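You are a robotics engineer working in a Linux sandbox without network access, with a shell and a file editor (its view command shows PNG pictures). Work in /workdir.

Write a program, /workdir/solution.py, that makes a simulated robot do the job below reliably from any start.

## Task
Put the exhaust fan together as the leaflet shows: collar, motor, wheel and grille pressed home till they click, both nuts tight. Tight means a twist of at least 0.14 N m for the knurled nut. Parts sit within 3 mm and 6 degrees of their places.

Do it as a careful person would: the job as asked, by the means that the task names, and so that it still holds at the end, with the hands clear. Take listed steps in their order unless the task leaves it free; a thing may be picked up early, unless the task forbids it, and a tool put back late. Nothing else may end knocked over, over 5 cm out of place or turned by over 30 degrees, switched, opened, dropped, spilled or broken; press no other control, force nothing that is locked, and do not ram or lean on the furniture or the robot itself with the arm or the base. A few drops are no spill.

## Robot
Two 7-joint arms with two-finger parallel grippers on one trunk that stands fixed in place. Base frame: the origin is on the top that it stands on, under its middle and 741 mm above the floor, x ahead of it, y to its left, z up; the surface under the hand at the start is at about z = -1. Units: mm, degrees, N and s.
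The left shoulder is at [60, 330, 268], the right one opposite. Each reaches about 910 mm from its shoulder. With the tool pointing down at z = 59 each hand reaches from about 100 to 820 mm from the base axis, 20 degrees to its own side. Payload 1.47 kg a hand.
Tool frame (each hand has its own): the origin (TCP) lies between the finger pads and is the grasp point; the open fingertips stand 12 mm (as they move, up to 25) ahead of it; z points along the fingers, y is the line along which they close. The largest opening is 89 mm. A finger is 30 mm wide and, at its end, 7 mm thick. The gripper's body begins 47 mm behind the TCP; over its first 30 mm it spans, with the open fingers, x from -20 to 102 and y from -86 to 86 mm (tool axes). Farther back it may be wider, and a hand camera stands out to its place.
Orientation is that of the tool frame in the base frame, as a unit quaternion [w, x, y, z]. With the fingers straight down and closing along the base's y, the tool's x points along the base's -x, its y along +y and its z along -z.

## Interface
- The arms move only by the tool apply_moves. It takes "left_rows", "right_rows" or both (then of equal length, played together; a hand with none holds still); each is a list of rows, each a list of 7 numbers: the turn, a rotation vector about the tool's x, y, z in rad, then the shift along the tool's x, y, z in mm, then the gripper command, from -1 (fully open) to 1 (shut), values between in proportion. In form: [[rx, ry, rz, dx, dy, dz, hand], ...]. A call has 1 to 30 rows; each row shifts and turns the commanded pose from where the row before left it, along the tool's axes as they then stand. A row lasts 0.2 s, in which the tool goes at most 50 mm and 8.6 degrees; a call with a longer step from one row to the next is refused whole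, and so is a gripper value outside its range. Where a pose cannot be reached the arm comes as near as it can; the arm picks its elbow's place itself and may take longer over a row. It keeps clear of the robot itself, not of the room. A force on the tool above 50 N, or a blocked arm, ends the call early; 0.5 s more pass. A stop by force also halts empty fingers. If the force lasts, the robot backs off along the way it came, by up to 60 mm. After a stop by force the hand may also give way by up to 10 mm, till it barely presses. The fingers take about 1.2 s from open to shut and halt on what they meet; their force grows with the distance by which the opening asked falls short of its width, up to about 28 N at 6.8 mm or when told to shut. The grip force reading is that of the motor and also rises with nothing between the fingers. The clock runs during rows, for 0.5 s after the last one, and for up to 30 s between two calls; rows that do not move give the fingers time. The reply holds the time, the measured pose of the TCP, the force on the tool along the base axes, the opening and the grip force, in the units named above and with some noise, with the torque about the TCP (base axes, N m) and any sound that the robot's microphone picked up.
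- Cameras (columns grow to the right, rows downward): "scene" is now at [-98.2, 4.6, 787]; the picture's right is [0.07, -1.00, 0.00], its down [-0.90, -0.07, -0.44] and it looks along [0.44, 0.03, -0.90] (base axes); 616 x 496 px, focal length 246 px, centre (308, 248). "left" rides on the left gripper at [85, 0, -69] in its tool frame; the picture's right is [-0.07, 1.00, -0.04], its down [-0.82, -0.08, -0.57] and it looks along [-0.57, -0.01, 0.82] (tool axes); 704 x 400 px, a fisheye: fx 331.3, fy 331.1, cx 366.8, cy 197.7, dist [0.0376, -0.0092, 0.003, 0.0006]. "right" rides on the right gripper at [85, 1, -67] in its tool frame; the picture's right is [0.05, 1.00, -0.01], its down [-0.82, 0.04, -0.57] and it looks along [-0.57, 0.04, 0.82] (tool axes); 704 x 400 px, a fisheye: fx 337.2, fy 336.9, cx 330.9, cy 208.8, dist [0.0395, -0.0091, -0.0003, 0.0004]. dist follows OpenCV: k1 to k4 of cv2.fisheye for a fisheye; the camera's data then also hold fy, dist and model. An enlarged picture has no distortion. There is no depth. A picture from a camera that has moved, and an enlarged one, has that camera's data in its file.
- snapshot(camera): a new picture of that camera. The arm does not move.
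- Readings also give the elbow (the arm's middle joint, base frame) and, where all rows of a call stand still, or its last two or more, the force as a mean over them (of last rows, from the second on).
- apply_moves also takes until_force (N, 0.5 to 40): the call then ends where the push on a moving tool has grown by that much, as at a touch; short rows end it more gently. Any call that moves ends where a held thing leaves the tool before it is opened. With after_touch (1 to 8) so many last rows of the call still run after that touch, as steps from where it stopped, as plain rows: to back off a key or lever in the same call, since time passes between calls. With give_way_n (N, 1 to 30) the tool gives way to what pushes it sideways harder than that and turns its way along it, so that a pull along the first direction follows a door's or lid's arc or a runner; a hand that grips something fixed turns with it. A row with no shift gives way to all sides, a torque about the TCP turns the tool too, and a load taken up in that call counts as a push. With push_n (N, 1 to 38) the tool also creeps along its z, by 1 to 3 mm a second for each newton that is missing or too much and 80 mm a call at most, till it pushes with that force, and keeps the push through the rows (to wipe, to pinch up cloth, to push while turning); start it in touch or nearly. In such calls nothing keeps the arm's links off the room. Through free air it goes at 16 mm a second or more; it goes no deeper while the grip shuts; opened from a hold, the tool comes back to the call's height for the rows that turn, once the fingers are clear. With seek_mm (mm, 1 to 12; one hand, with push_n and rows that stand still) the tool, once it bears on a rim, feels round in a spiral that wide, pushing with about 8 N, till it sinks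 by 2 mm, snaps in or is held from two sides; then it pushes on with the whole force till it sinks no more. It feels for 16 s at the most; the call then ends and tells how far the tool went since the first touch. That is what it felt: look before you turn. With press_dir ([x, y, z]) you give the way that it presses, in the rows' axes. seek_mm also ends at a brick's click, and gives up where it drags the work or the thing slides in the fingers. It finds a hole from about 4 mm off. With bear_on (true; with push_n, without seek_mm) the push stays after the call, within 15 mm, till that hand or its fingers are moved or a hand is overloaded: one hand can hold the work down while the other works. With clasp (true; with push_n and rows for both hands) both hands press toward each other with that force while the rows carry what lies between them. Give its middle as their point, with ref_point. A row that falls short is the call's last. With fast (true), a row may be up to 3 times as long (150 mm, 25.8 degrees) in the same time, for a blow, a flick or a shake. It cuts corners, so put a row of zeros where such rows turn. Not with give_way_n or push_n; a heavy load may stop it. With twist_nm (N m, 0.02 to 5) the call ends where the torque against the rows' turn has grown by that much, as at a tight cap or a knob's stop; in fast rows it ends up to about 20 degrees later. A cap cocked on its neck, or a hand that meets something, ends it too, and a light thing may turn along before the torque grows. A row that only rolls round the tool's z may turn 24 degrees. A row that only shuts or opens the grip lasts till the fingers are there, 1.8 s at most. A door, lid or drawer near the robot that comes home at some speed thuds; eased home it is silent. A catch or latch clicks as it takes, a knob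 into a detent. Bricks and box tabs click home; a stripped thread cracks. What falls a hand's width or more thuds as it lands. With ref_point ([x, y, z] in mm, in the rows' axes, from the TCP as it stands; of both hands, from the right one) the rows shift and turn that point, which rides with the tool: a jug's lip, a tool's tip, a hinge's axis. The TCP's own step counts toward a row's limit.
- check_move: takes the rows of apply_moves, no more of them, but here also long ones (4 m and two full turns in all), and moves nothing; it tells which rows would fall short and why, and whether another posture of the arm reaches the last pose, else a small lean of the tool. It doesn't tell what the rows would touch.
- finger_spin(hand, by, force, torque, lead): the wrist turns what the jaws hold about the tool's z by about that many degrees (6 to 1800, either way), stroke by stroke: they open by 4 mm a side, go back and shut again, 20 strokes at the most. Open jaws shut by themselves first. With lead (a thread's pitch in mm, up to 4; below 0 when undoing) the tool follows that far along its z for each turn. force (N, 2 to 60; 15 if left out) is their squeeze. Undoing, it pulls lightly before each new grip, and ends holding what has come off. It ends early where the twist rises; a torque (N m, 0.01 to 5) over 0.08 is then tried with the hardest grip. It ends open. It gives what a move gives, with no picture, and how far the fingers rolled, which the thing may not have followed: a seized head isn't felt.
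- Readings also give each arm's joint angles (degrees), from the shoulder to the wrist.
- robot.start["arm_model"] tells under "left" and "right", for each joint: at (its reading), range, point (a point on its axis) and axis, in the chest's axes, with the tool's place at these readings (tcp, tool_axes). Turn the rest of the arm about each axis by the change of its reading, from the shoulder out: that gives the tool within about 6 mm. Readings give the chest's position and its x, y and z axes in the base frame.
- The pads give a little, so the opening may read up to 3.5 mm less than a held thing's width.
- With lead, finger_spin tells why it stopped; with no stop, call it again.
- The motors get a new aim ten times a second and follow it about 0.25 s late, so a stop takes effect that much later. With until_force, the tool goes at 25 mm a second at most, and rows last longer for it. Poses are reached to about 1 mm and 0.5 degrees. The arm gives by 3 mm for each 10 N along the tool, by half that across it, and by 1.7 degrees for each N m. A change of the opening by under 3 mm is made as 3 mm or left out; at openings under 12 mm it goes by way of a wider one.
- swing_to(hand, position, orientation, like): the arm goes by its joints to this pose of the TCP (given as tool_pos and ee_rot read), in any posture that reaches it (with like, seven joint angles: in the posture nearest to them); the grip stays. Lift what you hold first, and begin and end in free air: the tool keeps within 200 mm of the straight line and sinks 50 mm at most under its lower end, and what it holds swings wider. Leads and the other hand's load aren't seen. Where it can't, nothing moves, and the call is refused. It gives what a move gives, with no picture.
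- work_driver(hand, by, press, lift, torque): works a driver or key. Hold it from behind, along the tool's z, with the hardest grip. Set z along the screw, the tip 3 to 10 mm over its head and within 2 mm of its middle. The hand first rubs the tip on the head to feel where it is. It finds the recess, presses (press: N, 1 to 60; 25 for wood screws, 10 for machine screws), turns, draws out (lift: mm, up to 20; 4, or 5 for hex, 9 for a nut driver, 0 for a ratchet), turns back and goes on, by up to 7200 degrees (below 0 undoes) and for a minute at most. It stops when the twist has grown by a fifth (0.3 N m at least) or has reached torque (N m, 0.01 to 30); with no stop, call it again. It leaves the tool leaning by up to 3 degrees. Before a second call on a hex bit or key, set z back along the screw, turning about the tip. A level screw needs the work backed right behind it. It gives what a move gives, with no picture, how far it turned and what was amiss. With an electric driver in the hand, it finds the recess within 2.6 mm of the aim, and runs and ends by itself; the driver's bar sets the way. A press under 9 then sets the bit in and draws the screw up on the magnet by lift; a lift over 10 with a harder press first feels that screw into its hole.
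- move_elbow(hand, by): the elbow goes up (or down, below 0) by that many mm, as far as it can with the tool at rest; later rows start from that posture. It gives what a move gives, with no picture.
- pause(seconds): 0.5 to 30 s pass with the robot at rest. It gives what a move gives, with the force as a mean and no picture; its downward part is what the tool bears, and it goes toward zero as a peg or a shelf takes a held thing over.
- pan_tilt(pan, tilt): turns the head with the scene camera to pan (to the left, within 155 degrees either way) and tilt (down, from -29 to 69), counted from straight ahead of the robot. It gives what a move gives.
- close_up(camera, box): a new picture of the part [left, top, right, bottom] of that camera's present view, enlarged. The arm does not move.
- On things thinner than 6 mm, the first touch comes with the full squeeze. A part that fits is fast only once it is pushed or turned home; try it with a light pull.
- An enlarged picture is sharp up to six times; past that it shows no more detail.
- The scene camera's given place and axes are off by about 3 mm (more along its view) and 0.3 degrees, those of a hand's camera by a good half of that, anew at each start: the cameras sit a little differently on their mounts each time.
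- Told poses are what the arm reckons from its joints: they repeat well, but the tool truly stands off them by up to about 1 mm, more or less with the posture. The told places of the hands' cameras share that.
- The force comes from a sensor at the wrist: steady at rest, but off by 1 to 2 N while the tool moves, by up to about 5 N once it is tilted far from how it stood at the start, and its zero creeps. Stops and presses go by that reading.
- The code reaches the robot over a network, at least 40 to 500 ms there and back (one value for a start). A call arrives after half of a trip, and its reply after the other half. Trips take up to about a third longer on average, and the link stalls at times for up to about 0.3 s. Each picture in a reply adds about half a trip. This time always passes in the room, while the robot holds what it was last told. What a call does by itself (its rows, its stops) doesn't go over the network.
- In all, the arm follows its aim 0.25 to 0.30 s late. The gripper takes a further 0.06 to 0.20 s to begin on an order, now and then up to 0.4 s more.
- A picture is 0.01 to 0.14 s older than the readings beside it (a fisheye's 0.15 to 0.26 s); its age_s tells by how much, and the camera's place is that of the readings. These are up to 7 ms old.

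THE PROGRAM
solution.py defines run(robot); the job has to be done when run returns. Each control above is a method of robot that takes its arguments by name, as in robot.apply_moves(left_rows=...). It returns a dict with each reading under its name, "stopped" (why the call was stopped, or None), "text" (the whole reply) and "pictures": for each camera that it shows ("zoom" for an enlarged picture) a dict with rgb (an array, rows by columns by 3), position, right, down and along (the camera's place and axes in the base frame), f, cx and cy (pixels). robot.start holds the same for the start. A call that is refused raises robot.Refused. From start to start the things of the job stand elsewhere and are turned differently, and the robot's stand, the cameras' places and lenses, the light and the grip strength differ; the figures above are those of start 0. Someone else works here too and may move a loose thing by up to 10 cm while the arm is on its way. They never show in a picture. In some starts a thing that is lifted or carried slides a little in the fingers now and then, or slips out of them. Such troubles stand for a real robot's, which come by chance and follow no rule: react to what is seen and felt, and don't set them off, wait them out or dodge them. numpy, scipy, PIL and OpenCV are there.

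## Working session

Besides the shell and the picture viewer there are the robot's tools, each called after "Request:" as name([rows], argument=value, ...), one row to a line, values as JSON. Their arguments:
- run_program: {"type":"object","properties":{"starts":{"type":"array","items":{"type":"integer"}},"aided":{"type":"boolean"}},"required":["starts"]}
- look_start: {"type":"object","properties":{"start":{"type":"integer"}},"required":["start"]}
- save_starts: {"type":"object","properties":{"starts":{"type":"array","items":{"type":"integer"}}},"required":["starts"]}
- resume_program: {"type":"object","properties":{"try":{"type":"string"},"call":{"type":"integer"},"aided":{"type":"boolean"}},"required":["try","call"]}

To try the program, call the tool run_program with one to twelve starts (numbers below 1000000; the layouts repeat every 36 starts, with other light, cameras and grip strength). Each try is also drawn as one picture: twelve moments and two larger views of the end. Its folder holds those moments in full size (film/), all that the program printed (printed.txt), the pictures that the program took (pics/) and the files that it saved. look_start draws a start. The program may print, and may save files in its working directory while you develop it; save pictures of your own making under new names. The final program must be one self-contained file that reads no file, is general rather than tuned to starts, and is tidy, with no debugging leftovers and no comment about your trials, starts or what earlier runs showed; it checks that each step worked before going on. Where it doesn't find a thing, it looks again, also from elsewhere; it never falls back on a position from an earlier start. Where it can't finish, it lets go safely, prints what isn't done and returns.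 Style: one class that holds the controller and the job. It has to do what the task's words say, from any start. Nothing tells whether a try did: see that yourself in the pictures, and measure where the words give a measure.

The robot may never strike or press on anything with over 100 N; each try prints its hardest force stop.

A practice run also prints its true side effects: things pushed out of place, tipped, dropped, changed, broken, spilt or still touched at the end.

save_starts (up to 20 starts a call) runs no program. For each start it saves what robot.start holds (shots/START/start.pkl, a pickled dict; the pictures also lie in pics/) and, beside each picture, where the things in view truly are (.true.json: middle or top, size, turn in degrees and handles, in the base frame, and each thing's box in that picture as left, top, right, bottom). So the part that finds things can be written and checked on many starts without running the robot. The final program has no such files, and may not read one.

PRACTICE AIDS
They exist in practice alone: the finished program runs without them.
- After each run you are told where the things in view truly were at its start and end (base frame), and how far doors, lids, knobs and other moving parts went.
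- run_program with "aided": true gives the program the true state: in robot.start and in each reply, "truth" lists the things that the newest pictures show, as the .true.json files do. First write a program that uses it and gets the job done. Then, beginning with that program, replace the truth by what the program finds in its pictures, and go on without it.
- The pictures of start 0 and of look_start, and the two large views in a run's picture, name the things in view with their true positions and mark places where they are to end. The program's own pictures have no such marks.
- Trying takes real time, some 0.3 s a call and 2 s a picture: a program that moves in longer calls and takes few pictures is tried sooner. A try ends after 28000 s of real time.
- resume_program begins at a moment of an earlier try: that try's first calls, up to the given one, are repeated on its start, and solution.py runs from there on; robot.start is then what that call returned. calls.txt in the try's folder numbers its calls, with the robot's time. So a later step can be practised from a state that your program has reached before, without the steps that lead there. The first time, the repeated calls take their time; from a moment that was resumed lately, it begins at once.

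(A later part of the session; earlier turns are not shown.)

```bash
cd /workdir; cat > solution.py <<'E'
def run(robot):
    for b in ([250,90,385,190],[255,100,320,150],[315,100,380,150],[255,135,320,185],[315,135,380,185]):
        r=robot.close_up(camera='scene',box=b)
        print(r['text'][:200], {k:(v if k!='rgb' else v.shape) for k,v in r['pictures']['zoom'].items()})
    for b in ([250,175,340,260],[328,190,398,250],[225,275,275,325],[310,265,355,298],[368,238,438,282],[163,168,243,232]):
        r=robot.close_up(camera='scene',box=b)
    print([m for m in dir(robot) if not m.startswith('_')])
E
```

```text
(no output)
```

Request:
run_program(starts=[0])

```text
start 0: the program ran to its end; ended at 4 s after 11 calls; force stops 0; side effects: none; picture: runs/003_start0/film.png
truly, at the start (base frame, mm): fan housing middle [374.0, 87.0, 52.0], turned -124.0 degrees; damper flap middle [246.0, -347.0, 51.0], turned -80.0 degrees; inlet plate middle [421.0, -155.0, 10.0], turned -79.0 degrees; duct collar middle [82.0, 196.0, 33.0], turned -52.0 degrees; fan motor middle [159.0, -36.0, 27.0], turned 144.0 degrees; blower wheel middle [249.0, -250.0, 22.0], turned -179.0 degrees; knurled nut middle [177.0, -92.0, 7.0], turned -119.0 degrees; knurled nut middle [398.0, -411.0, 7.0], turned 68.0 degrees; fan grille middle [454.0, 447.0, 27.0], turned -93.0 degrees; slotted block middle [246.0, -348.0, 17.0], turned -80.0 degrees; leaflet middle [673.0, 35.0, 132.0], turned -86.0 degrees
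truly, at the end (base frame, mm): fan housing middle [374.0, 87.0, 52.0], turned -124.0 degrees; damper flap middle [246.0, -347.0, 51.0], turned -80.0 degrees; inlet plate middle [421.0, -155.0, 10.0], turned -79.0 degrees; duct collar middle [82.0, 196.0, 33.0], turned -52.0 degrees; fan motor middle [159.0, -36.0, 27.0], turned 144.0 degrees; blower wheel middle [249.0, -250.0, 22.0], turned -179.0 degrees; knurled nut middle [177.0, -92.0, 7.0], turned -119.0 degrees; knurled nut middle [398.0, -411.0, 7.0], turned 68.0 degrees; fan grille middle [454.0, 447.0, 27.0], turned -93.0 degrees; slotted block middle [246.0, -348.0, 17.0], turned -80.0 degrees; leaflet middle [673.0, 35.0, 132.0], turned -86.0 degrees
4.56 times; it has an f, cx and cy of its own {'position': array([-98.2,   4.6, 787. ]), 'right': array([ 0.073 , -0.9973,  0.    ]), 'down': array([-0.8963, -0.0656, -0.4385]), 'along': array([ 0.4373,  0.032 , -0.8987]), 'f': 1122.1, 'cx': 264.7, 'cy': 740.8, 'age_s': 0.046, 'rgb': (496, 616, 3)}
9.48 times; it has an f, cx and cy of its own {'position': array([-98.2,   4.6, 787. ]), 'right': array([ 0.073 , -0.9973,  0.    ]), 'down': array([-0.8963, -0.0656, -0.4385]), 'along': array([ 0.4373,  0.032 , -0.8987]), 'f': 2330.4, 'cx': 502.3, 'cy': 1413.7, 'age_s': 0.037, 'rgb': (496, 616, 3)}
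9.48 times; it has an f, cx and cy of its own {'position': array([-98.2,   4.6, 787. ]), 'right': array([ 0.073 , -0.9973,  0.    ]), 'down': array([-0.8963, -0.0656, -0.4385]), 'along': array([ 0.4373,  0.032 , -0.8987]), 'f': 2330.4, 'cx': -66.3, 'cy': 1413.7, 'age_s': 0.045, 'rgb': (496, 616, 3)}
9.48 times; it has an f, cx and cy of its own {'position': array([-98.2,   4.6, 787. ]), 'right': array([ 0.073 , -0.9973,  0.    ]), 'down': array([-0.8963, -0.0656, -0.4385]), 'along': array([ 0.4373,  0.032 , -0.8987]), 'f': 2330.4, 'cx': 502.3, 'cy': 1082.0, 'age_s': 0.049, 'rgb': (496, 616, 3)}
9.48 times; it has an f, cx and cy of its own {'position': array([-98.2,   4.6, 787. ]), 'right': array([ 0.073 , -0.9973,  0.    ]), 'down': array([-0.8963, -0.0656, -0.4385]), 'along': array([ 0.4373,  0.032 , -0.8987]), 'f': 2330.4, 'cx': -66.3, 'cy': 1082.0, 'age_s': 0.043, 'rgb': (496, 616, 3)}
['Refused', 'start']
```

```bash
cd /workdir; ls -R runs | head -60; cat runs/003_start0/calls.txt; cat > mont.py <<'E'
import sys
from PIL import Image
def mont(files,out,cols=3,scale=1.0):
    ims=[Image.open(f).convert('RGB') if isinstance(f,str) else Image.fromarray(f) for f in files]
    ims=[im.resize((int(im.width*scale),int(im.height*scale)),Image.LANCZOS) for im in ims]
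    w=max(i.width for i in ims);h=max(i.height for i in ims)
    rows=(len(ims)+cols-1)//cols
    W=Image.new('RGB',(cols*w,rows*h))
    for k,im in enumerate(ims): W.paste(im,((k%cols)*w,(k//cols)*h))
    W.save(out)
if __name__=='__main__':
    mont(sys.argv[4:],sys.argv[1],int(sys.argv[2]),float(sys.argv[3]))
E
python3 mont.py v/a.png 2 1.5 $(ls runs/003_start0/pics/*zoom*.png | sed -n 2,5p); python3 mont.py v/b.png 3 1.0 $(ls runs/003_start0/pics/*zoom*.png | sed -n 6,11p)
python3 -c "
import json,pickle
short={'fan housing':'H','damper flap':'F','inlet plate':'P','duct collar':'C','fan motor':'M','blower wheel':'W','knurled nut':'N','fan grille':'G','slotted block':'B','leaflet':'L'}
for s in range(14,36):
    if 14<s<18: continue
    t=json.load(open(f'shots/{s}/pics/000_scene.true.json'))
    d=pickle.load(open(f'shots/{s}/start.pkl','rb'))
    print(s,' '.join('%s(%d,%d,%d)'%(short[th['name']],th['centre'][0],th['centre'][1],th['yaw']) for th in t['things'] if th['name']!='slotted block'), d['head pan, tilt'])
"
```

```text
runs:
003_start0

runs/003_start0:
calls.txt
film
film.png
pics
printed.txt
solution.py

runs/003_start0/film:
00_0s.png
01_0s.png
02_0s.png
03_0s.png
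04_0s.png
05_0s.png
06_4s.png
07_4s.png
08_4s.png
09_4s.png
10_4s.png
11_4s.png

runs/003_start0/pics:
000_left.json
000_left.png
000_right.json
000_right.png
000_scene.json
000_scene.png
001_zoom.json
001_zoom.png
002_zoom.json
002_zoom.png
003_zoom.json
003_zoom.png
004_zoom.json
004_zoom.png
005_zoom.json
005_zoom.png
006_zoom.json
006_zoom.png
007_zoom.json
007_zoom.png
008_zoom.json
008_zoom.png
009_zoom.json
009_zoom.png
010_zoom.json
010_zoom.png
011_zoom.json
011_zoom.png
1 0.2 s close_up
2 0.6 s close_up
3 0.9 s close_up
4 1.3 s close_up
5 1.6 s close_up
6 2.0 s close_up
7 2.4 s close_up
8 2.7 s close_up
9 3.0 s close_up
10 3.4 s close_up
11 3.8 s close_up
14 H(-306,85,-14) F(-117,548,104) P(-360,549,18) C(-8,458,165) M(17,228,56) W(-114,-155,169) N(-158,184,125) N(-108,297,-116) G(-427,-161,12) [12.0, 67.8]
18 H(320,0,96) F(220,-391,-135) P(515,-345,159) C(188,-259,24) M(134,208,-155) W(242,213,177) N(469,-93,94) N(168,-68,26) G(447,250,-97) L(657,-27,-93) [-7.1, 61.8]
19 H(319,228,-94) F(178,-185,-92) P(427,-32,176) C(198,451,19) M(63,144,144) W(178,-28,22) N(180,231,64) N(281,-149,-7) G(408,505,-94) L(652,245,-87) [18.8, 62.4]
20 H(275,-65,-82) F(296,-486,-48) P(516,-458,-113) C(239,-312,87) M(467,88,-31) W(162,184,25) N(260,-400,-156) N(22,-230,64) G(449,274,176) L(683,-74,-89) [-5.8, 63.6]
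21 H(522,142,104) F(137,181,165) P(265,-62,-173) C(557,-33,123) M(635,262,-65) W(813,266,57) N(487,288,-67) N(255,172,61) G(799,25,-171) L(566,-244,-173) [7.7, 56.7]
22 H(273,-133,16) F(386,-363,-49) C(358,79,124) M(209,219,-20) W(304,329,109) N(366,176,17) N(213,-341,-145) G(537,320,75) [0.9, 10.4]
23 H(389,-84,32) F(230,-403,-117) P(483,-323,13) C(438,-571,-77) M(216,187,25) W(92,125,166) N(125,-187,-156) N(295,-297,-28) G(383,209,-75) L(668,-66,-85) [-13.6, 64.7]
24 H(211,-56,-78) F(369,-441,-111) P(538,-408,9) C(69,150,-55) M(390,-70,-58) W(435,-198,93) N(225,-288,25) N(467,-104,-122) G(356,289,81) L(688,-17,-84) [-3.1, 64.7]
25 H(281,-48,-87) F(271,-465,-96) P(479,-426,-18) C(393,-235,51) M(94,-148,147) W(197,214,2) N(477,-127,73) N(147,-279,58) G(378,254,-98) L(659,-53,-87) [-10.1, 61.9]
26 H(412,-60,-79) F(185,-433,-102) P(460,-367,80) C(175,189,25) M(235,64,98) W(274,-305,87) N(-4,-176,173) N(246,-119,120) G(399,203,-80) L(670,-32,-86) [-6.2, 65.4]
27 H(401,145,14) F(207,-312,-86) P(466,-293,107) C(118,-192,163) M(106,175,-129) W(249,482,-135) N(264,-164,-129) N(206,71,-33) G(510,458,-4) L(693,70,-90) [11.0, 62.6]
28 H(308,39,-101) F(179,-393,-103) P(456,-399,13) C(304,404,-48) M(115,114,-60) W(493,-62,74) N(18,-100,-149) N(236,-104,117) G(550,334,-98) L(672,-38,-94) [0.4, 64.5]
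29 H(540,9,-85) F(128,112,-155) P(287,-119,178) C(447,294,-76) M(581,250,76) W(813,274,124) N(258,84,27) N(372,235,-122) G(811,-23,93) L(574,-325,-177) [8.0, 57.4]
30 H(389,53,-118) F(229,-201,-51) P(478,-252,152) C(323,512,-146) M(283,316,-87) W(47,-161,14) N(123,-63,-26) N(200,87,131) G(463,330,174) L(695,79,-93) [13.7, 68.7]
31 H(540,-25,-164) F(183,185,-178) P(182,-97,-110) C(288,88,102) M(686,201,131) W(819,166,-166) N(606,228,-136) N(262,253,133) G(911,-163,-91) L(533,-346,177) [7.6, 60.0]
32 H(369,127,-93) F(190,-275,-122) P(412,-167,-94) C(149,500,147) M(104,202,-132) W(187,-73,1) N(226,374,-30) N(207,193,-102) G(453,490,-159) L(649,79,-97) [17.6, 61.5]
33 H(278,209,-4) F(281,-247,-104) P(477,-228,118) C(127,-39,-85) M(474,172,-55) W(100,522,143) N(499,102,137) N(26,239,168) G(405,496,-83) L(657,173,-89) [20.2, 62.2]
34 H(525,120,-126) F(102,146,-175) P(256,-14,-11) C(852,50,77) M(598,-139,-17) W(469,-119,-34) N(310,140,-137) N(110,-105,38) G(822,-171,-119) L(437,-370,175) [-3.0, 58.4]
35 H(522,-102,-103) F(233,100,-172) P(190,-175,-1) C(460,200,-35) M(691,1,-52) W(813,166,-109) N(370,100,29) N(247,223,-149) G(876,-103,-166) L(538,-362,180) [1.3, 57.6]
```

View /workdir/v/a.png

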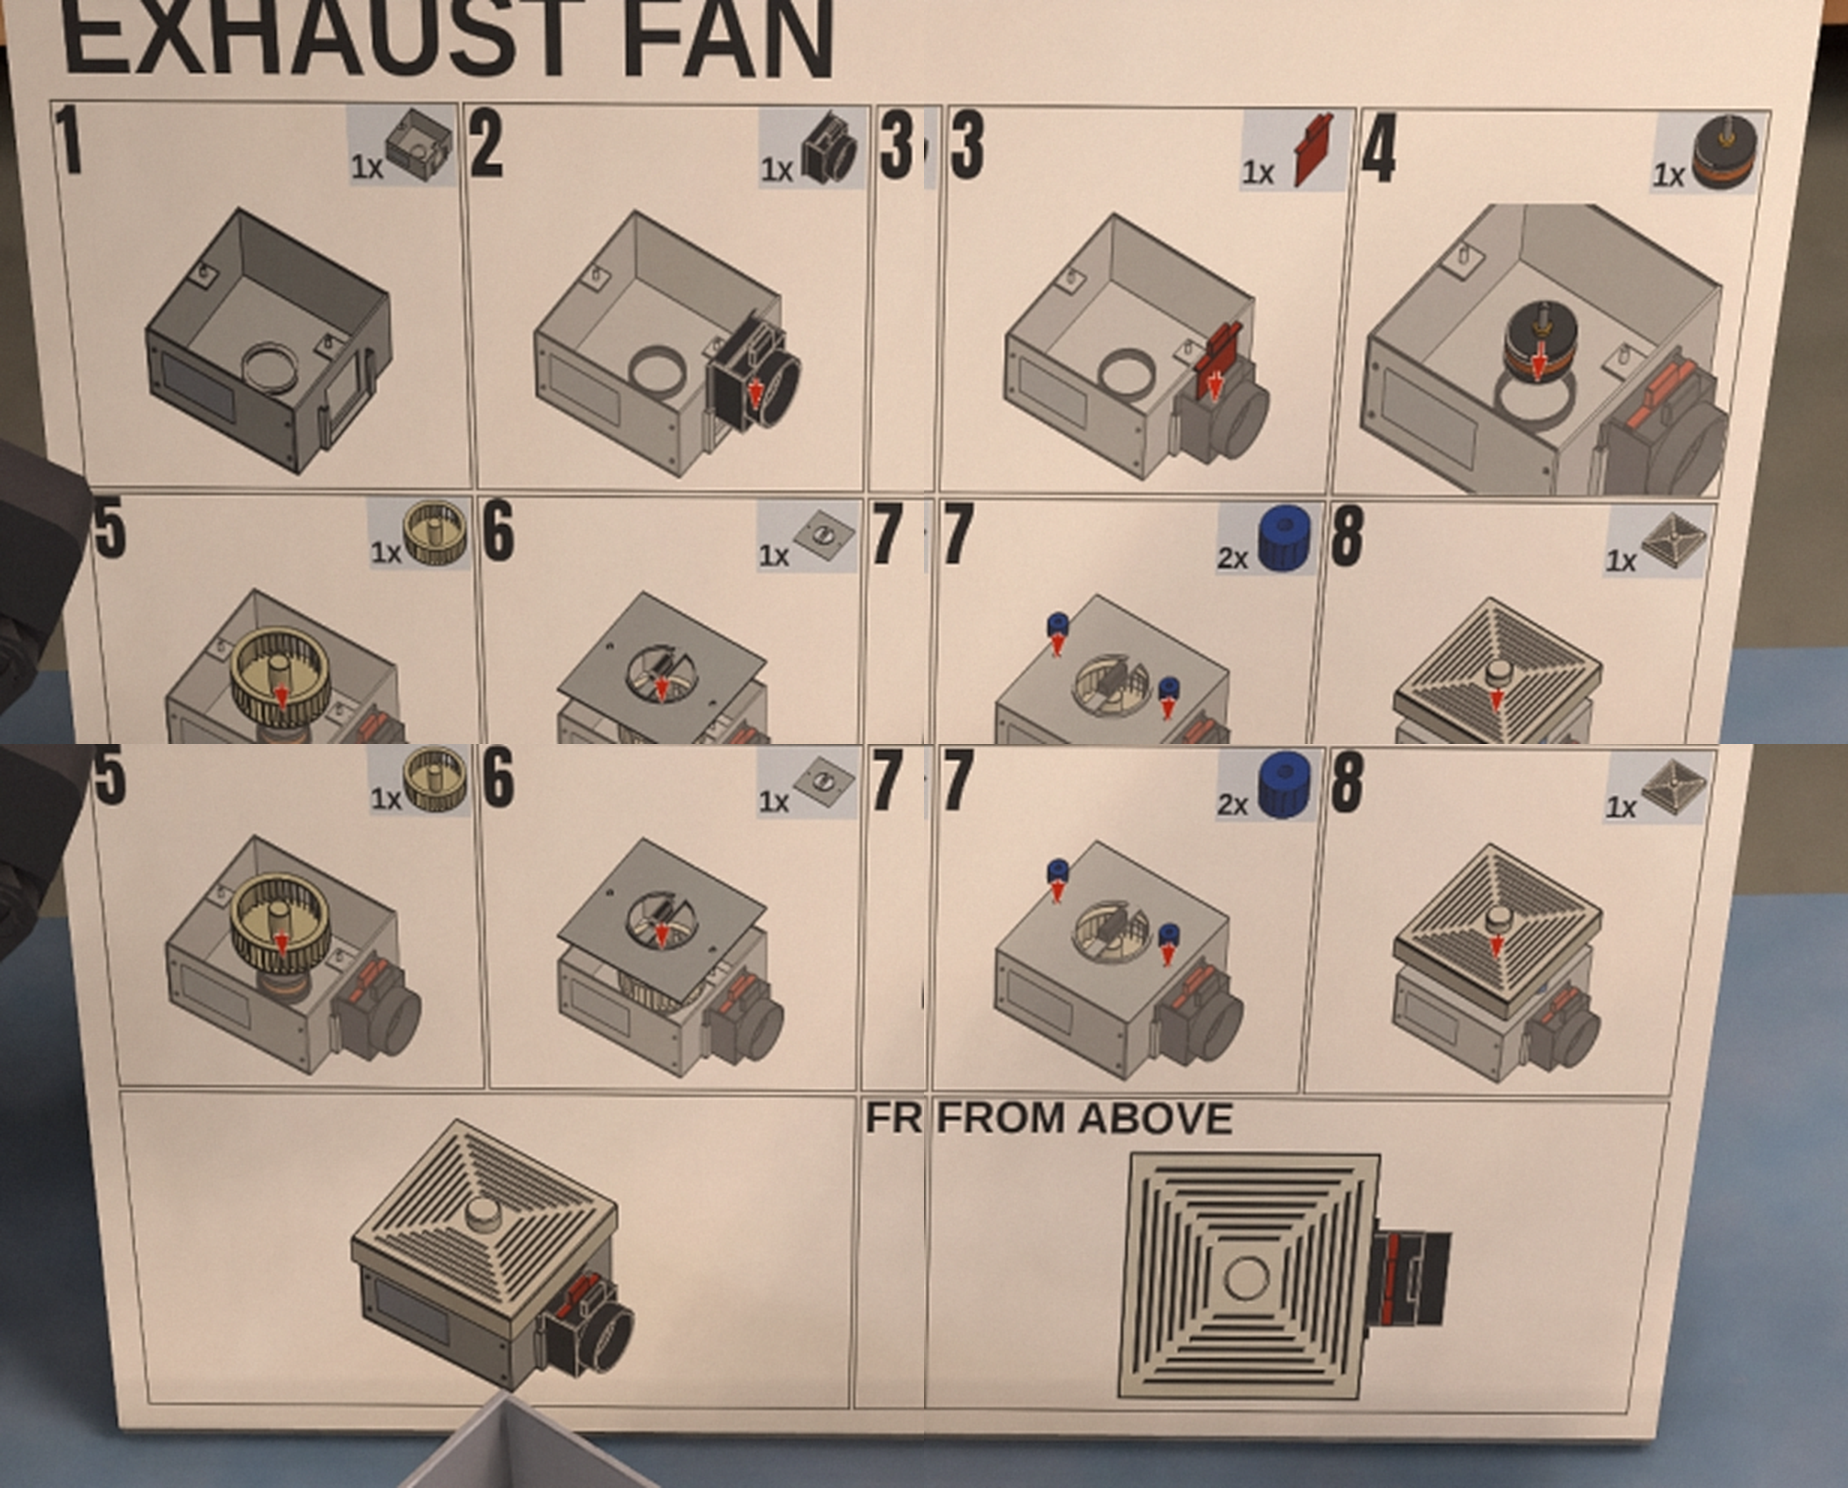

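View /workdir/v/b.png

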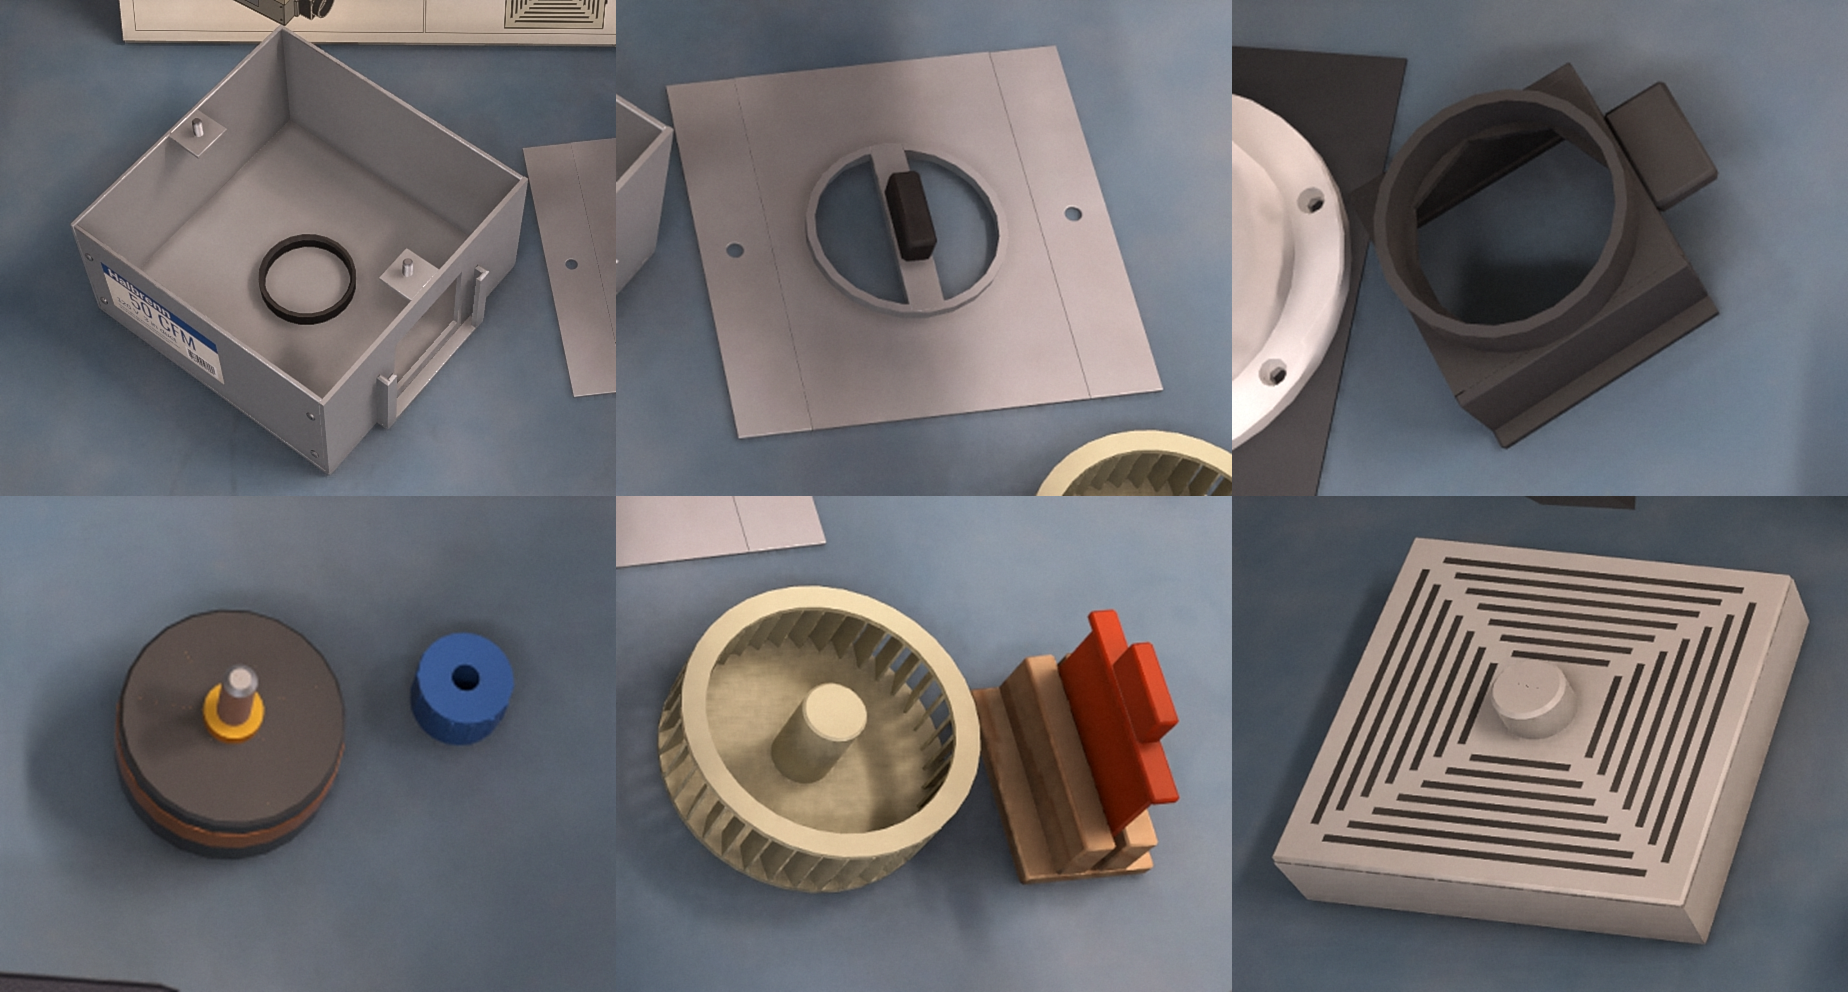

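```bash
cd /workdir; python3 mont.py v/a.png 3 1.0 shots/14/pics/000_scene.png shots/22/pics/000_scene.png shots/16/pics/000_scene.png shots/34/pics/000_scene.png shots/6/pics/000_scene.png shots/3/pics/000_scene.png
```

```text
(no output)
```

View /workdir/v/a.png

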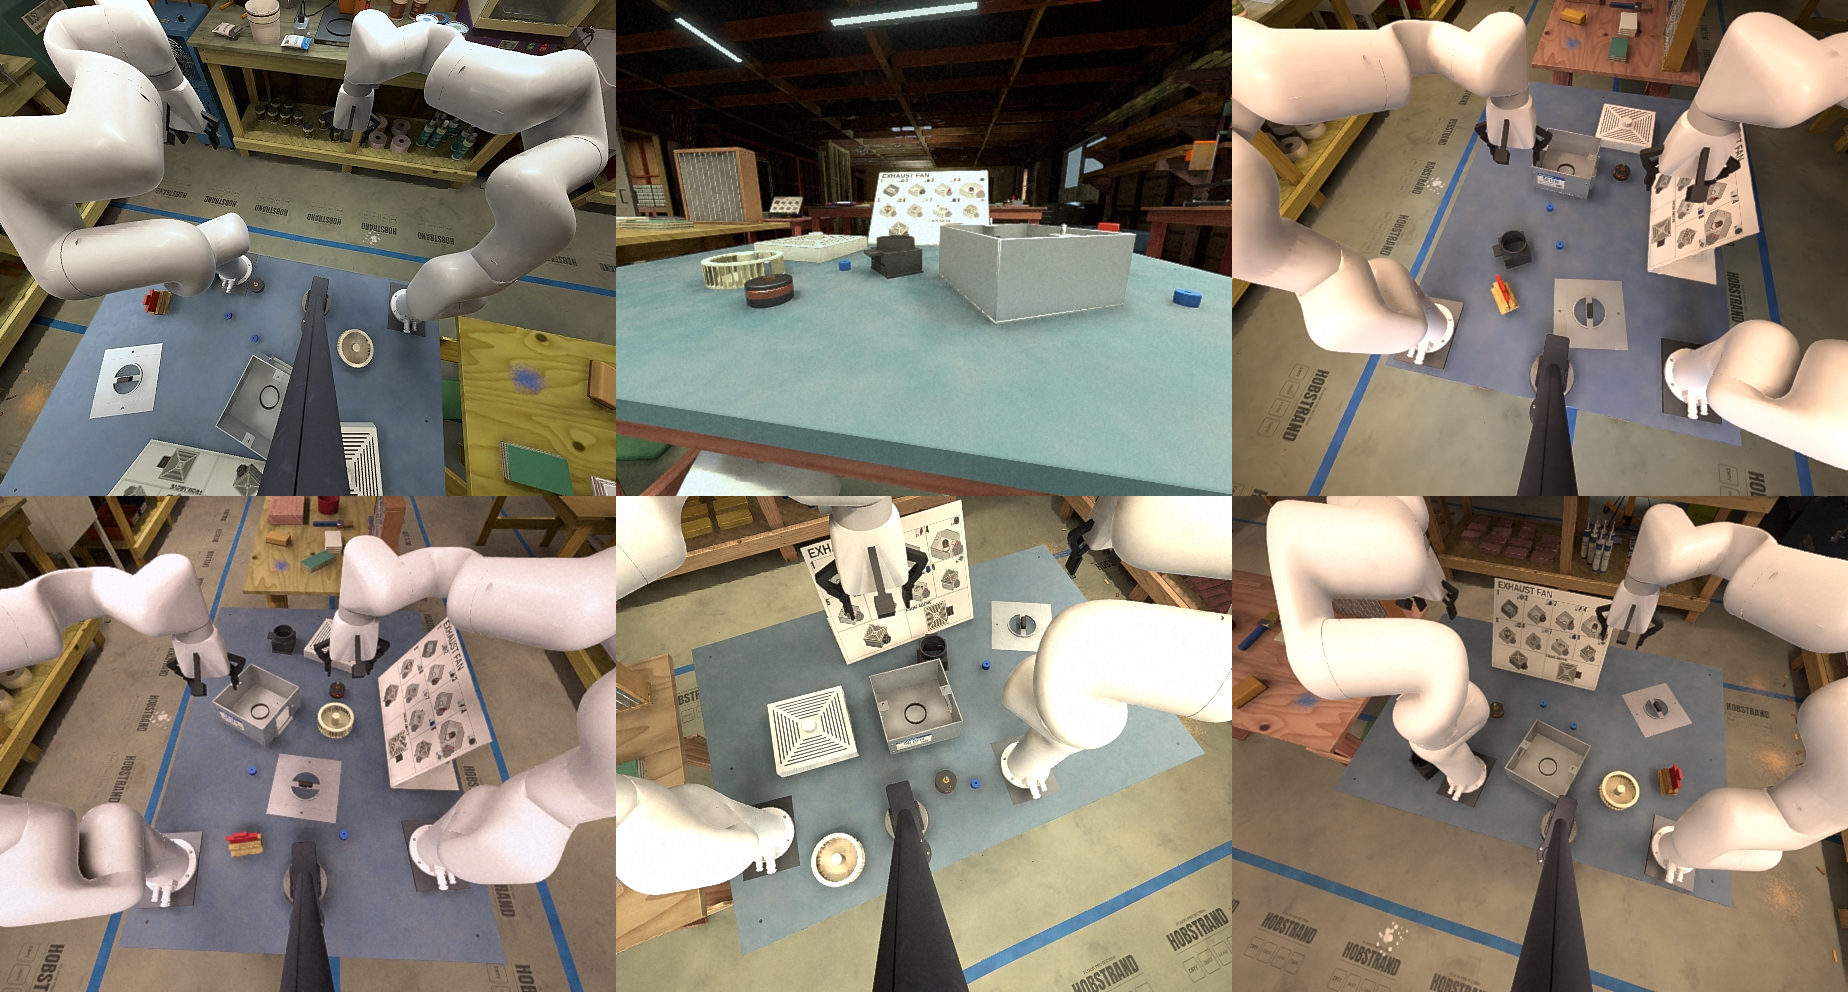

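View /workdir/runs/003_start0/film.png

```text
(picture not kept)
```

```bash
cd /workdir; python3 -c "
import json,pickle,numpy as np
np.set_printoptions(precision=0,suppress=True,linewidth=200)
for s in range(36):
    d=pickle.load(open(f'shots/{s}/start.pkl','rb'))
    p=d['pictures']['scene']
    print(s,p['position'],round(p['f']),p['rgb'].shape[:2],d['head pan, tilt'],np.array(d['left_tool_pos']),np.array(d['right_tool_pos']),np.array(d['left_joint angles']),np.array(d['right_joint angles']), d['arm_model']['left']['point'][0])
"; cat shots/14/pics/000_left.true.json; python3 -c "
import pickle
d=pickle.load(open('/workdir/shots/0/start.pkl','rb'));print(d['arm_model'])"
```

```text
0 [-98.   5. 787.] 246 (496, 616) [4.2, 64.0] [323. 221. 364.] [ 550. -330.  216.] [  55.  -41.  -21.  126.  -13.   92. -141.] [ 105.  -40.  -88.  111.  -42.   75. -150.] [60.0, 330.0, 0.0]
1 [-97.   4. 789.] 273 (496, 616) [3.7, 62.7] [389. 252. 349.] [ 434. -162.  289.] [  68.  -38.  -38.  122.  -22.   90. -143.] [  66.  -17.  -37.  121.  -11.   73. -146.] [60.0, 330.0, 0.0]
2 [-98.   1. 788.] 240 (496, 616) [0.6, 63.6] [482. 325. 324.] [512. -94. 257.] [  92.  -45.  -63.  110.  -40.   93. -145.] [   2.    7.   27.  104.   -4.   69. -150.] [60.0, 330.0, 0.0]
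3 [-103.   21.  786.] 253 (496, 616) [20.1, 64.9] [395. 505. 311.] [499.   2. 277.] [-66. -24.  31. 123.  12.  78. 141.] [  18.   15.   22.   91.   -6.   75. -139.] [60.0, 330.0, 0.0]
4 [-100.   -4.  786.] 238 (496, 616) [-3.6, 65.1] [404. 227. 277.] [ 358. -160.  336.] [  70.  -34.  -43.  130.  -23.   77. -142.] [  61.  -30.  -24.  124.  -12.   83. -138.] [60.0, 330.0, 0.0]
5 [-95.  11. 791.] 303 (496, 616) [9.8, 60.6] [427. 178. 289.] [ 358. -159.  352.] [  51.  -18.  -25.  123.   -8.   73. -151.] [  61.  -29.  -23.  121.  -11.   86. -139.] [60.0, 330.0, 0.0]
6 [-106.  -15.  782.] 314 (496, 616) [-15.3, 68.9] [317. -48. 370.] [ 356. -496.  325.] [  52.   -4.    4.   98.    0.   86. -124.] [-58. -30.  22. 127.  11.  82. 140.] [60.0, 330.0, 0.0]
7 [-90.   1. 796.] 281 (496, 616) [0.6, 56.6] [340. 195. 351.] [ 442. -135.  291.] [  51.  -34.  -18.  126.  -10.   87. -143.] [  65.  -12.  -35.  117.   -7.   73. -147.] [60.0, 330.0, 0.0]
8 [-102.   28.  790.] 264 (496, 616) [25.5, 61.7] [346. 462. 352.] [498.  35. 265.] [-50. -34.  18. 125.  10.  87. 144.] [  29.   19.   14.   87.   -5.   75. -137.] [60.0, 330.0, 0.0]
9 [-103.  -16.  785.] 270 (496, 616) [-15.2, 65.9] [462.  19. 312.] [ 376. -341.  349.] [  25.    6.   14.   96.   -1.   78. -141.] [  74.  -56.  -43.  123.  -35.  102. -142.] [60.0, 330.0, 0.0]
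10 [-97.   1. 788.] 318 (496, 616) [1.0, 63.4] [347. 182. 343.] [ 417. -200.  295.] [  51.  -32.  -17.  126.   -9.   85. -143.] [  66.  -25.  -38.  124.  -16.   76. -146.] [60.0, 330.0, 0.0]
11 [-96.   6. 790.] 269 (496, 616) [4.9, 61.7] [368. 134. 361.] [ 377. -106.  333.] [  44.  -22.   -9.  116.   -3.   85. -144.] [  54.  -18.  -16.  118.   -5.   80. -140.] [60.0, 330.0, 0.0]
12 [-90.  -3. 795.] 232 (496, 616) [-2.8, 57.0] [366. 138. 315.] [ 362. -148.  327.] [  44.  -23.  -10.  125.   -4.   78. -144.] [  59.  -27.  -22.  124.  -10.   81. -140.] [60.0, 330.0, 0.0]
13 [-94.  -1. 790.] 243 (496, 616) [-0.8, 60.9] [412. 210. 269.] [ 423. -188.  315.] [  71.  -30.  -44.  130.  -21.   74. -142.] [  66.  -23.  -37.  120.  -14.   79. -146.] [60.0, 330.0, 0.0]
14 [-104.   12.  783.] 206 (496, 616) [12.0, 67.8] [327. 416. 354.] [499.   7. 293.] [-39. -40.  14. 129.   9.  90. 152.] [  23.   16.   18.   88.   -5.   78. -139.] [60.0, 330.0, 0.0]
15 [-100.   13.  787.] 287 (496, 616) [12.5, 64.3] [400. 464. 291.] [390.  32. 337.] [-62. -27.  33. 128.  15.  76. 145.] [  43.    2.    5.   96.   -0.   81. -132.] [60.0, 330.0, 0.0]
16 [-95.  12. 791.] 304 (496, 616) [10.4, 60.1] [433. 165. 272.] [ 349. -179.  332.] [  49.  -15.  -23.  124.   -6.   70. -151.] [  61.  -34.  -25.  127.  -14.   84. -138.] [60.0, 330.0, 0.0]
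17 [-99.   4. 786.] 264 (496, 616) [3.3, 64.6] [407. 311. 258.] [386. -67. 282.] [  38.  -29.  -29.  136.  -14.   71. -163.] [  38.  -11.    1.  120.    0.   71. -141.] [60.0, 330.0, 0.0]
18 [-96.  -8. 790.] 267 (496, 616) [-7.1, 61.8] [415. 206. 282.] [ 420. -194.  280.] [  71.  -29.  -43.  127.  -20.   76. -143.] [  66.  -24.  -38.  126.  -15.   74. -146.] [60.0, 330.0, 0.0]
19 [-100.   20.  789.] 234 (496, 616) [18.8, 62.4] [377. 536. 298.] [462.  20. 262.] [-56. -21.  19. 125.   7.  75. 141.] [  33.   11.    9.   98.   -2.   71. -138.] [60.0, 330.0, 0.0]
20 [-98.  -6. 788.] 271 (496, 616) [-5.8, 63.6] [459.  63. 258.] [ 384. -258.  344.] [  25.    1.    9.  111.   -0.   68. -146.] [  63.  -38.  -35.  124.  -21.   89. -146.] [60.0, 330.0, 0.0]
21 [-90.  10. 795.] 300 (496, 616) [7.7, 56.7] [385. 257. 327.] [512. -44. 267.] [  55.  -35.  -31.  127.  -17.   84. -150.] [   6.   13.   30.   96.   -7.   72. -143.] [60.0, 330.0, 0.0]
22 [-67.   1. 865.] 220 (496, 616) [0.9, 10.4] [550. 330. 357.] [ 327. -329.  356.] [-108.  -35.   81.   91.   35.   95.  154.] [-80. -66.  37. 126.  36. 110. 131.] [60.0, 330.0, 0.0]
23 [-101.  -14.  786.] 309 (496, 616) [-13.6, 64.7] [380.  98. 332.] [ 394. -243.  312.] [  50.  -17.  -12.  117.   -4.   80. -141.] [  64.  -35.  -37.  127.  -20.   82. -145.] [60.0, 330.0, 0.0]
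24 [-99.  -3. 786.] 238 (496, 616) [-3.1, 64.7] [461.  48. 234.] [ 379. -266.  348.] [  23.    4.   12.  112.   -1.   65. -144.] [  63.  -39.  -35.  124.  -21.   90. -146.] [60.0, 330.0, 0.0]
25 [-97. -11. 789.] 260 (496, 616) [-10.1, 61.9] [387.  62. 340.] [ 427. -392.  293.] [  35.  -11.    4.  110.    1.   81. -141.] [-60. -29.  41. 126.  19.  77. 152.] [60.0, 330.0, 0.0]
26 [-100.   -7.  786.] 248 (496, 616) [-6.2, 65.4] [385.  75. 300.] [ 330. -210.  352.] [  43.  -13.   -4.  118.   -1.   74. -141.] [  60.  -40.  -24.  127.  -15.   90. -139.] [60.0, 330.0, 0.0]
27 [-98.  12. 789.] 258 (496, 616) [11.0, 62.6] [494. 407. 307.] [386. -63. 307.] [-80. -18.  61. 112.  16.  78. 156.] [  35.  -11.    4.  116.    1.   75. -141.] [60.0, 330.0, 0.0]
28 [-99.   0. 787.] 320 (496, 616) [0.4, 64.5] [355. 165. 336.] [ 367. -136.  366.] [  64.  -31.  -26.  125.  -13.   84. -137.] [  58.  -24.  -20.  116.   -8.   86. -140.] [60.0, 330.0, 0.0]
29 [-91.  10. 795.] 307 (496, 616) [8.0, 57.4] [426. 180. 281.] [ 450. -109.  276.] [  31.  -16.   -8.  124.   -2.   71. -156.] [  31.   -6.   -2.  115.   -0.   70. -150.] [60.0, 330.0, 0.0]
30 [-106.   13.  782.] 293 (496, 616) [13.7, 68.7] [438. 307. 281.] [460. -54. 343.] [  89.  -55.  -58.  124.  -44.   92. -136.] [  30.    1.    4.   96.   -0.   82. -145.] [60.0, 330.0, 0.0]
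31 [-94.   9. 792.] 275 (496, 616) [7.6, 60.0] [428. 175. 296.] [ 414. -206.  262.] [  73.  -22.  -43.  121.  -15.   76. -144.] [  65.  -26.  -40.  130.  -17.   71. -146.] [60.0, 330.0, 0.0]
32 [-98.  20. 790.] 319 (496, 616) [17.6, 61.5] [352. 402. 344.] [462.  32. 266.] [-52. -40.  26. 128.  16.  89. 148.] [  34.   13.    9.   95.   -2.   72. -137.] [60.0, 330.0, 0.0]
33 [-100.   22.  789.] 230 (496, 616) [20.2, 62.2] [418. 351. 326.] [463.  -6. 349.] [  74.  -48.  -51.  121.  -36.   94. -148.] [  28.    8.   12.   87.   -2.   85. -140.] [60.0, 330.0, 0.0]
34 [-92.  -4. 793.] 302 (496, 616) [-3.0, 58.4] [419. 194. 255.] [ 444. -130.  263.] [  73.  -26.  -45.  130.  -19.   70. -143.] [  47.   -9.  -19.  120.   -3.   68. -150.] [60.0, 330.0, 0.0]
35 [-91.   2. 794.] 320 (496, 616) [1.3, 57.6] [437. 152. 280.] [ 445. -248.  312.] [  48.  -12.  -20.  121.   -4.   71. -151.] [  88.  -39.  -56.  118.  -32.   86. -140.] [60.0, 330.0, 0.0]
{"time_s": 0.0, "things": [{"name": "fan housing", "centre": [-306.0, 85.0, 51.0], "size": [198.0, 190.0, 107.0], "yaw": -14.0, "tilt": 0, "foot_top_z": [-2.0, 105.0]}, {"name": "damper flap", "centre": [-117.0, 548.0, 50.0], "size": [10.0, 76.0, 88.0], "yaw": 104.0, "tilt": 1, "foot_top_z": [6.0, 94.0]}, {"name": "inlet plate", "centre": [-360.0, 549.0, 9.0], "size": [190.0, 190.0, 23.0], "yaw": 18.0, "tilt": 0, "foot_top_z": [-2.0, 21.0]}, {"name": "duct collar", "centre": [-8.0, 458.0, 32.0], "size": [68.0, 90.0, 100.0], "yaw": 165.0, "tilt": 90, "foot_top_z": [-2.0, 66.0], "box": [338, -189, 458, -101]}, {"name": "fan motor", "centre": [17.0, 228.0, 26.0], "size": [53.0, 53.0, 56.0], "yaw": 56.0, "tilt": 0, "foot_top_z": [-2.0, 54.0], "box": [161, -155, 228, -101]}, {"name": "blower wheel", "centre": [-114.0, -155.0, 21.0], "size": [108.0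, 108.0, 46.0], "yaw": 169.0, "tilt": 0, "foot_top_z": [-2.0, 44.0]}, {"name": "knurled nut", "centre": [-158.0, 184.0, 6.0], "size": [22.0, 22.0, 17.0], "yaw": 125.0, "tilt": 0, "foot_top_z": [-2.0, 15.0]}, {"name": "knurled nut", "centre": [-108.0, 297.0, 6.0], "size": [22.0, 22.0, 17.0], "yaw": -116.0, "tilt": 0, "foot_top_z": [-2.0, 15.0]}, {"name": "fan grille", "centre": [-427.0, -161.0, 26.0], "size": [200.0, 200.0, 56.0], "yaw": 12.0, "tilt": 0, "foot_top_z": [-2.0, 54.0]}]}{'left': {'at': [55.15, -40.72, -20.76, 126.46, -13.22, 92.26, -141.43], 'range': [[-175.0, 175.0], [-116.0, 118.0], [-175.0, 175.0], [-3.0, 181.0], [-175.0, 175.0], [-95.0, 178.0], [-175.0, 175.0]], 'point': [[60.0, 330.0, 0.0], [60.0, 330.0, 0.0], [-49.2, 486.9, 222.1], [-12.7, 467.0, 254.1], [263.7, 269.5, 343.2], [263.7, 269.5, 343.2], [323.0, 221.8, 246.3]], 'axis': [[0.0, 0.0, -1.0], [0.8207, 0.5714, 0.0], [0.3728, -0.5354, -0.7579], [0.6139, 0.7548, -0.2312], [-0.7812, 0.623, -0.0402], [0.6236, 0.7817, -0.0027], [0.001, 0.0027, 1.0]], 'slides': [False, False, False, False, False, False, False], 'tcp': [322.8, 221.4, 96.5], 'tool_axes': [[-1.0, 0.0003, 0.001], [0.0003, 1.0, -0.0027], [-0.001, -0.0027, -1.0]]}, 'right': {'at': [104.86, -40.25, -87.89, 110.97, -41.85, 75.42, -149.67], 'range': [[-175.0, 175.0], [-116.0, 118.0], [-175.0, 175.0], [-3.0, 181.0], [-175.0, 175.0], [-95.0, 178.0], [-175.0, 175.0]], 'point': [[60.0, -330.0, 0.0], [60.0, -330.0, 0.0], [108.5, -513.0, 223.7], [158.9, -498.1, 224.9], [483.8, -368.2, 194.9], [483.8, -368.2, 194.9], [549.5, -329.9, 98.0]], 'axis': [[0.0, 0.0, 1.0], [-0.9666, -0.2564, 0.0], [0.1657, -0.6245, 0.7633], [-0.2313, 0.7278, 0.6456], [0.8359, 0.4881, -0.2508], [-0.5043, 0.8635, -0.0003], [0.001, 0.0003, -1.0]], 'slides': [False, False, False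, False, False, False, False], 'tcp': [549.6, -329.8, -51.8], 'tool_axes': [[-1.0, 0.0007, -0.001], [0.0007, 1.0, 0.0003], [0.001, 0.0003, -1.0]]}}
```

Request:
save_starts(starts=[36,50,58,86,94,43,130,122])

```text
shots/36: start.pkl, pics/000_scene.true.json, pics/000_right.true.json, pics/000_left.true.json
shots/50: start.pkl, pics/000_scene.true.json, pics/000_right.true.json, pics/000_left.true.json
shots/58: start.pkl, pics/000_scene.true.json, pics/000_right.true.json, pics/000_left.true.json
shots/86: start.pkl, pics/000_scene.true.json, pics/000_right.true.json, pics/000_left.true.json
shots/94: start.pkl, pics/000_scene.true.json, pics/000_right.true.json, pics/000_left.true.json
shots/43: start.pkl, pics/000_scene.true.json, pics/000_right.true.json, pics/000_left.true.json
shots/130: start.pkl, pics/000_scene.true.json, pics/000_right.true.json, pics/000_left.true.json
shots/122: start.pkl, pics/000_scene.true.json, pics/000_right.true.json, pics/000_left.true.json
```

```bash
cd /workdir; python3 -c "
import json,pickle
short={'fan housing':'H','damper flap':'F','inlet plate':'P','duct collar':'C','fan motor':'M','blower wheel':'W','knurled nut':'N','fan grille':'G','slotted block':'B','leaflet':'L'}
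for s in [0,36,14,50,86,122,22,58,94,130,7,43]:
    t=json.load(open(f'shots/{s}/pics/000_scene.true.json'))
    d=pickle.load(open(f'shots/{s}/start.pkl','rb'))
    print(s,' '.join('%s(%d,%d,%d,%d)'%(short[th['name']],*th['centre'],th['yaw']) for th in t['things'] if th['name']!='slotted block'), d['head pan, tilt'])
"; python3 mont.py v/a.png 3 0.8 shots/22/pics/000_left.png shots/22/pics/000_right.png shots/58/pics/000_scene.png shots/50/pics/000_scene.png shots/86/pics/000_scene.png shots/43/pics/000_scene.png
```

```text
0 H(374,87,52,-124) F(246,-347,51,-80) P(421,-155,10,-79) C(82,196,33,-52) M(159,-36,27,144) W(249,-250,22,-179) N(177,-92,7,-119) N(398,-411,7,68) G(454,447,27,-93) L(673,35,132,-86) [4.2, 64.0]
36 H(374,87,48,-124) F(246,-347,46,-80) P(421,-155,6,-79) C(82,196,28,-52) M(159,-36,22,144) W(249,-250,17,-179) N(177,-92,3,-119) N(398,-411,3,68) G(454,447,22,-93) L(673,35,127,-86) [10.6, 60.6]
14 H(-306,85,51,-14) F(-117,548,50,104) P(-360,549,9,18) C(-8,458,32,165) M(17,228,26,56) W(-114,-155,21,169) N(-158,184,6,125) N(-108,297,6,-116) G(-427,-161,26,12) [12.0, 67.8]
50 H(-306,85,50,-14) F(-116,548,49,104) P(-360,549,8,18) C(-8,458,31,164) M(17,228,25,56) W(-114,-154,20,169) N(-158,184,5,125) N(-108,297,5,-117) G(-427,-161,25,12) [9.9, 68.8]
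86 H(-306,85,53,-14) F(-116,548,51,104) P(-360,549,11,18) C(-8,458,33,164) M(17,228,27,56) W(-114,-154,22,169) N(-158,184,8,125) N(-108,297,8,-117) G(-427,-161,27,12) [10.6, 65.7]
122 H(406,-83,48,166) F(217,-546,46,-76) P(460,-547,6,-162) C(108,-456,28,-15) M(83,-226,22,-124) W(214,156,17,-11) N(258,-182,3,-55) N(208,-296,3,64) G(527,163,22,-168) L(666,-180,127,-86) [-15.5, 61.5]
22 H(273,-133,794,16) F(386,-363,792,-49) C(358,79,774,124) M(209,219,768,-20) W(304,329,763,109) N(366,176,749,17) N(213,-341,749,-145) G(537,320,768,75) [0.9, 10.4]
58 H(369,119,49,-74) F(138,6,48,-139) P(282,-133,7,-96) C(580,34,30,34) M(720,183,24,-110) W(830,88,19,19) N(677,26,4,-73) N(161,179,4,125) G(822,-145,24,-15) L(501,-378,128,173) [1.0, 57.5]
94 H(369,119,45,-74) F(138,6,43,-139) P(282,-133,3,-96) C(580,34,25,34) M(720,183,19,-110) W(830,88,14,19) N(677,26,0,-73) N(161,179,0,125) G(822,-145,19,-15) L(501,-378,124,173) [-0.5, 57.5]
130 H(369,119,47,-74) F(138,6,45,-139) P(282,-133,5,-96) C(580,34,27,34) M(720,183,21,-110) W(830,88,16,19) N(677,27,2,-73) N(160,179,2,125) G(822,-145,21,-15) L(501,-378,126,173) [-2.9, 57.5]
7 H(553,114,47,0) F(136,215,45,-152) P(234,-91,5,174) C(289,242,27,117) M(656,-57,21,11) W(801,204,16,117) N(399,276,2,110) N(510,245,2,52) G(874,-11,21,84) L(569,-272,126,-174) [0.6, 56.6]
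43 H(553,114,46,0) F(136,215,44,-152) P(234,-91,4,174) C(289,242,26,117) M(656,-57,20,11) W(801,205,15,117) N(399,276,1,110) N(510,246,1,52) G(874,-10,20,84) L(569,-272,125,-174) [16.3, 56.7]
```

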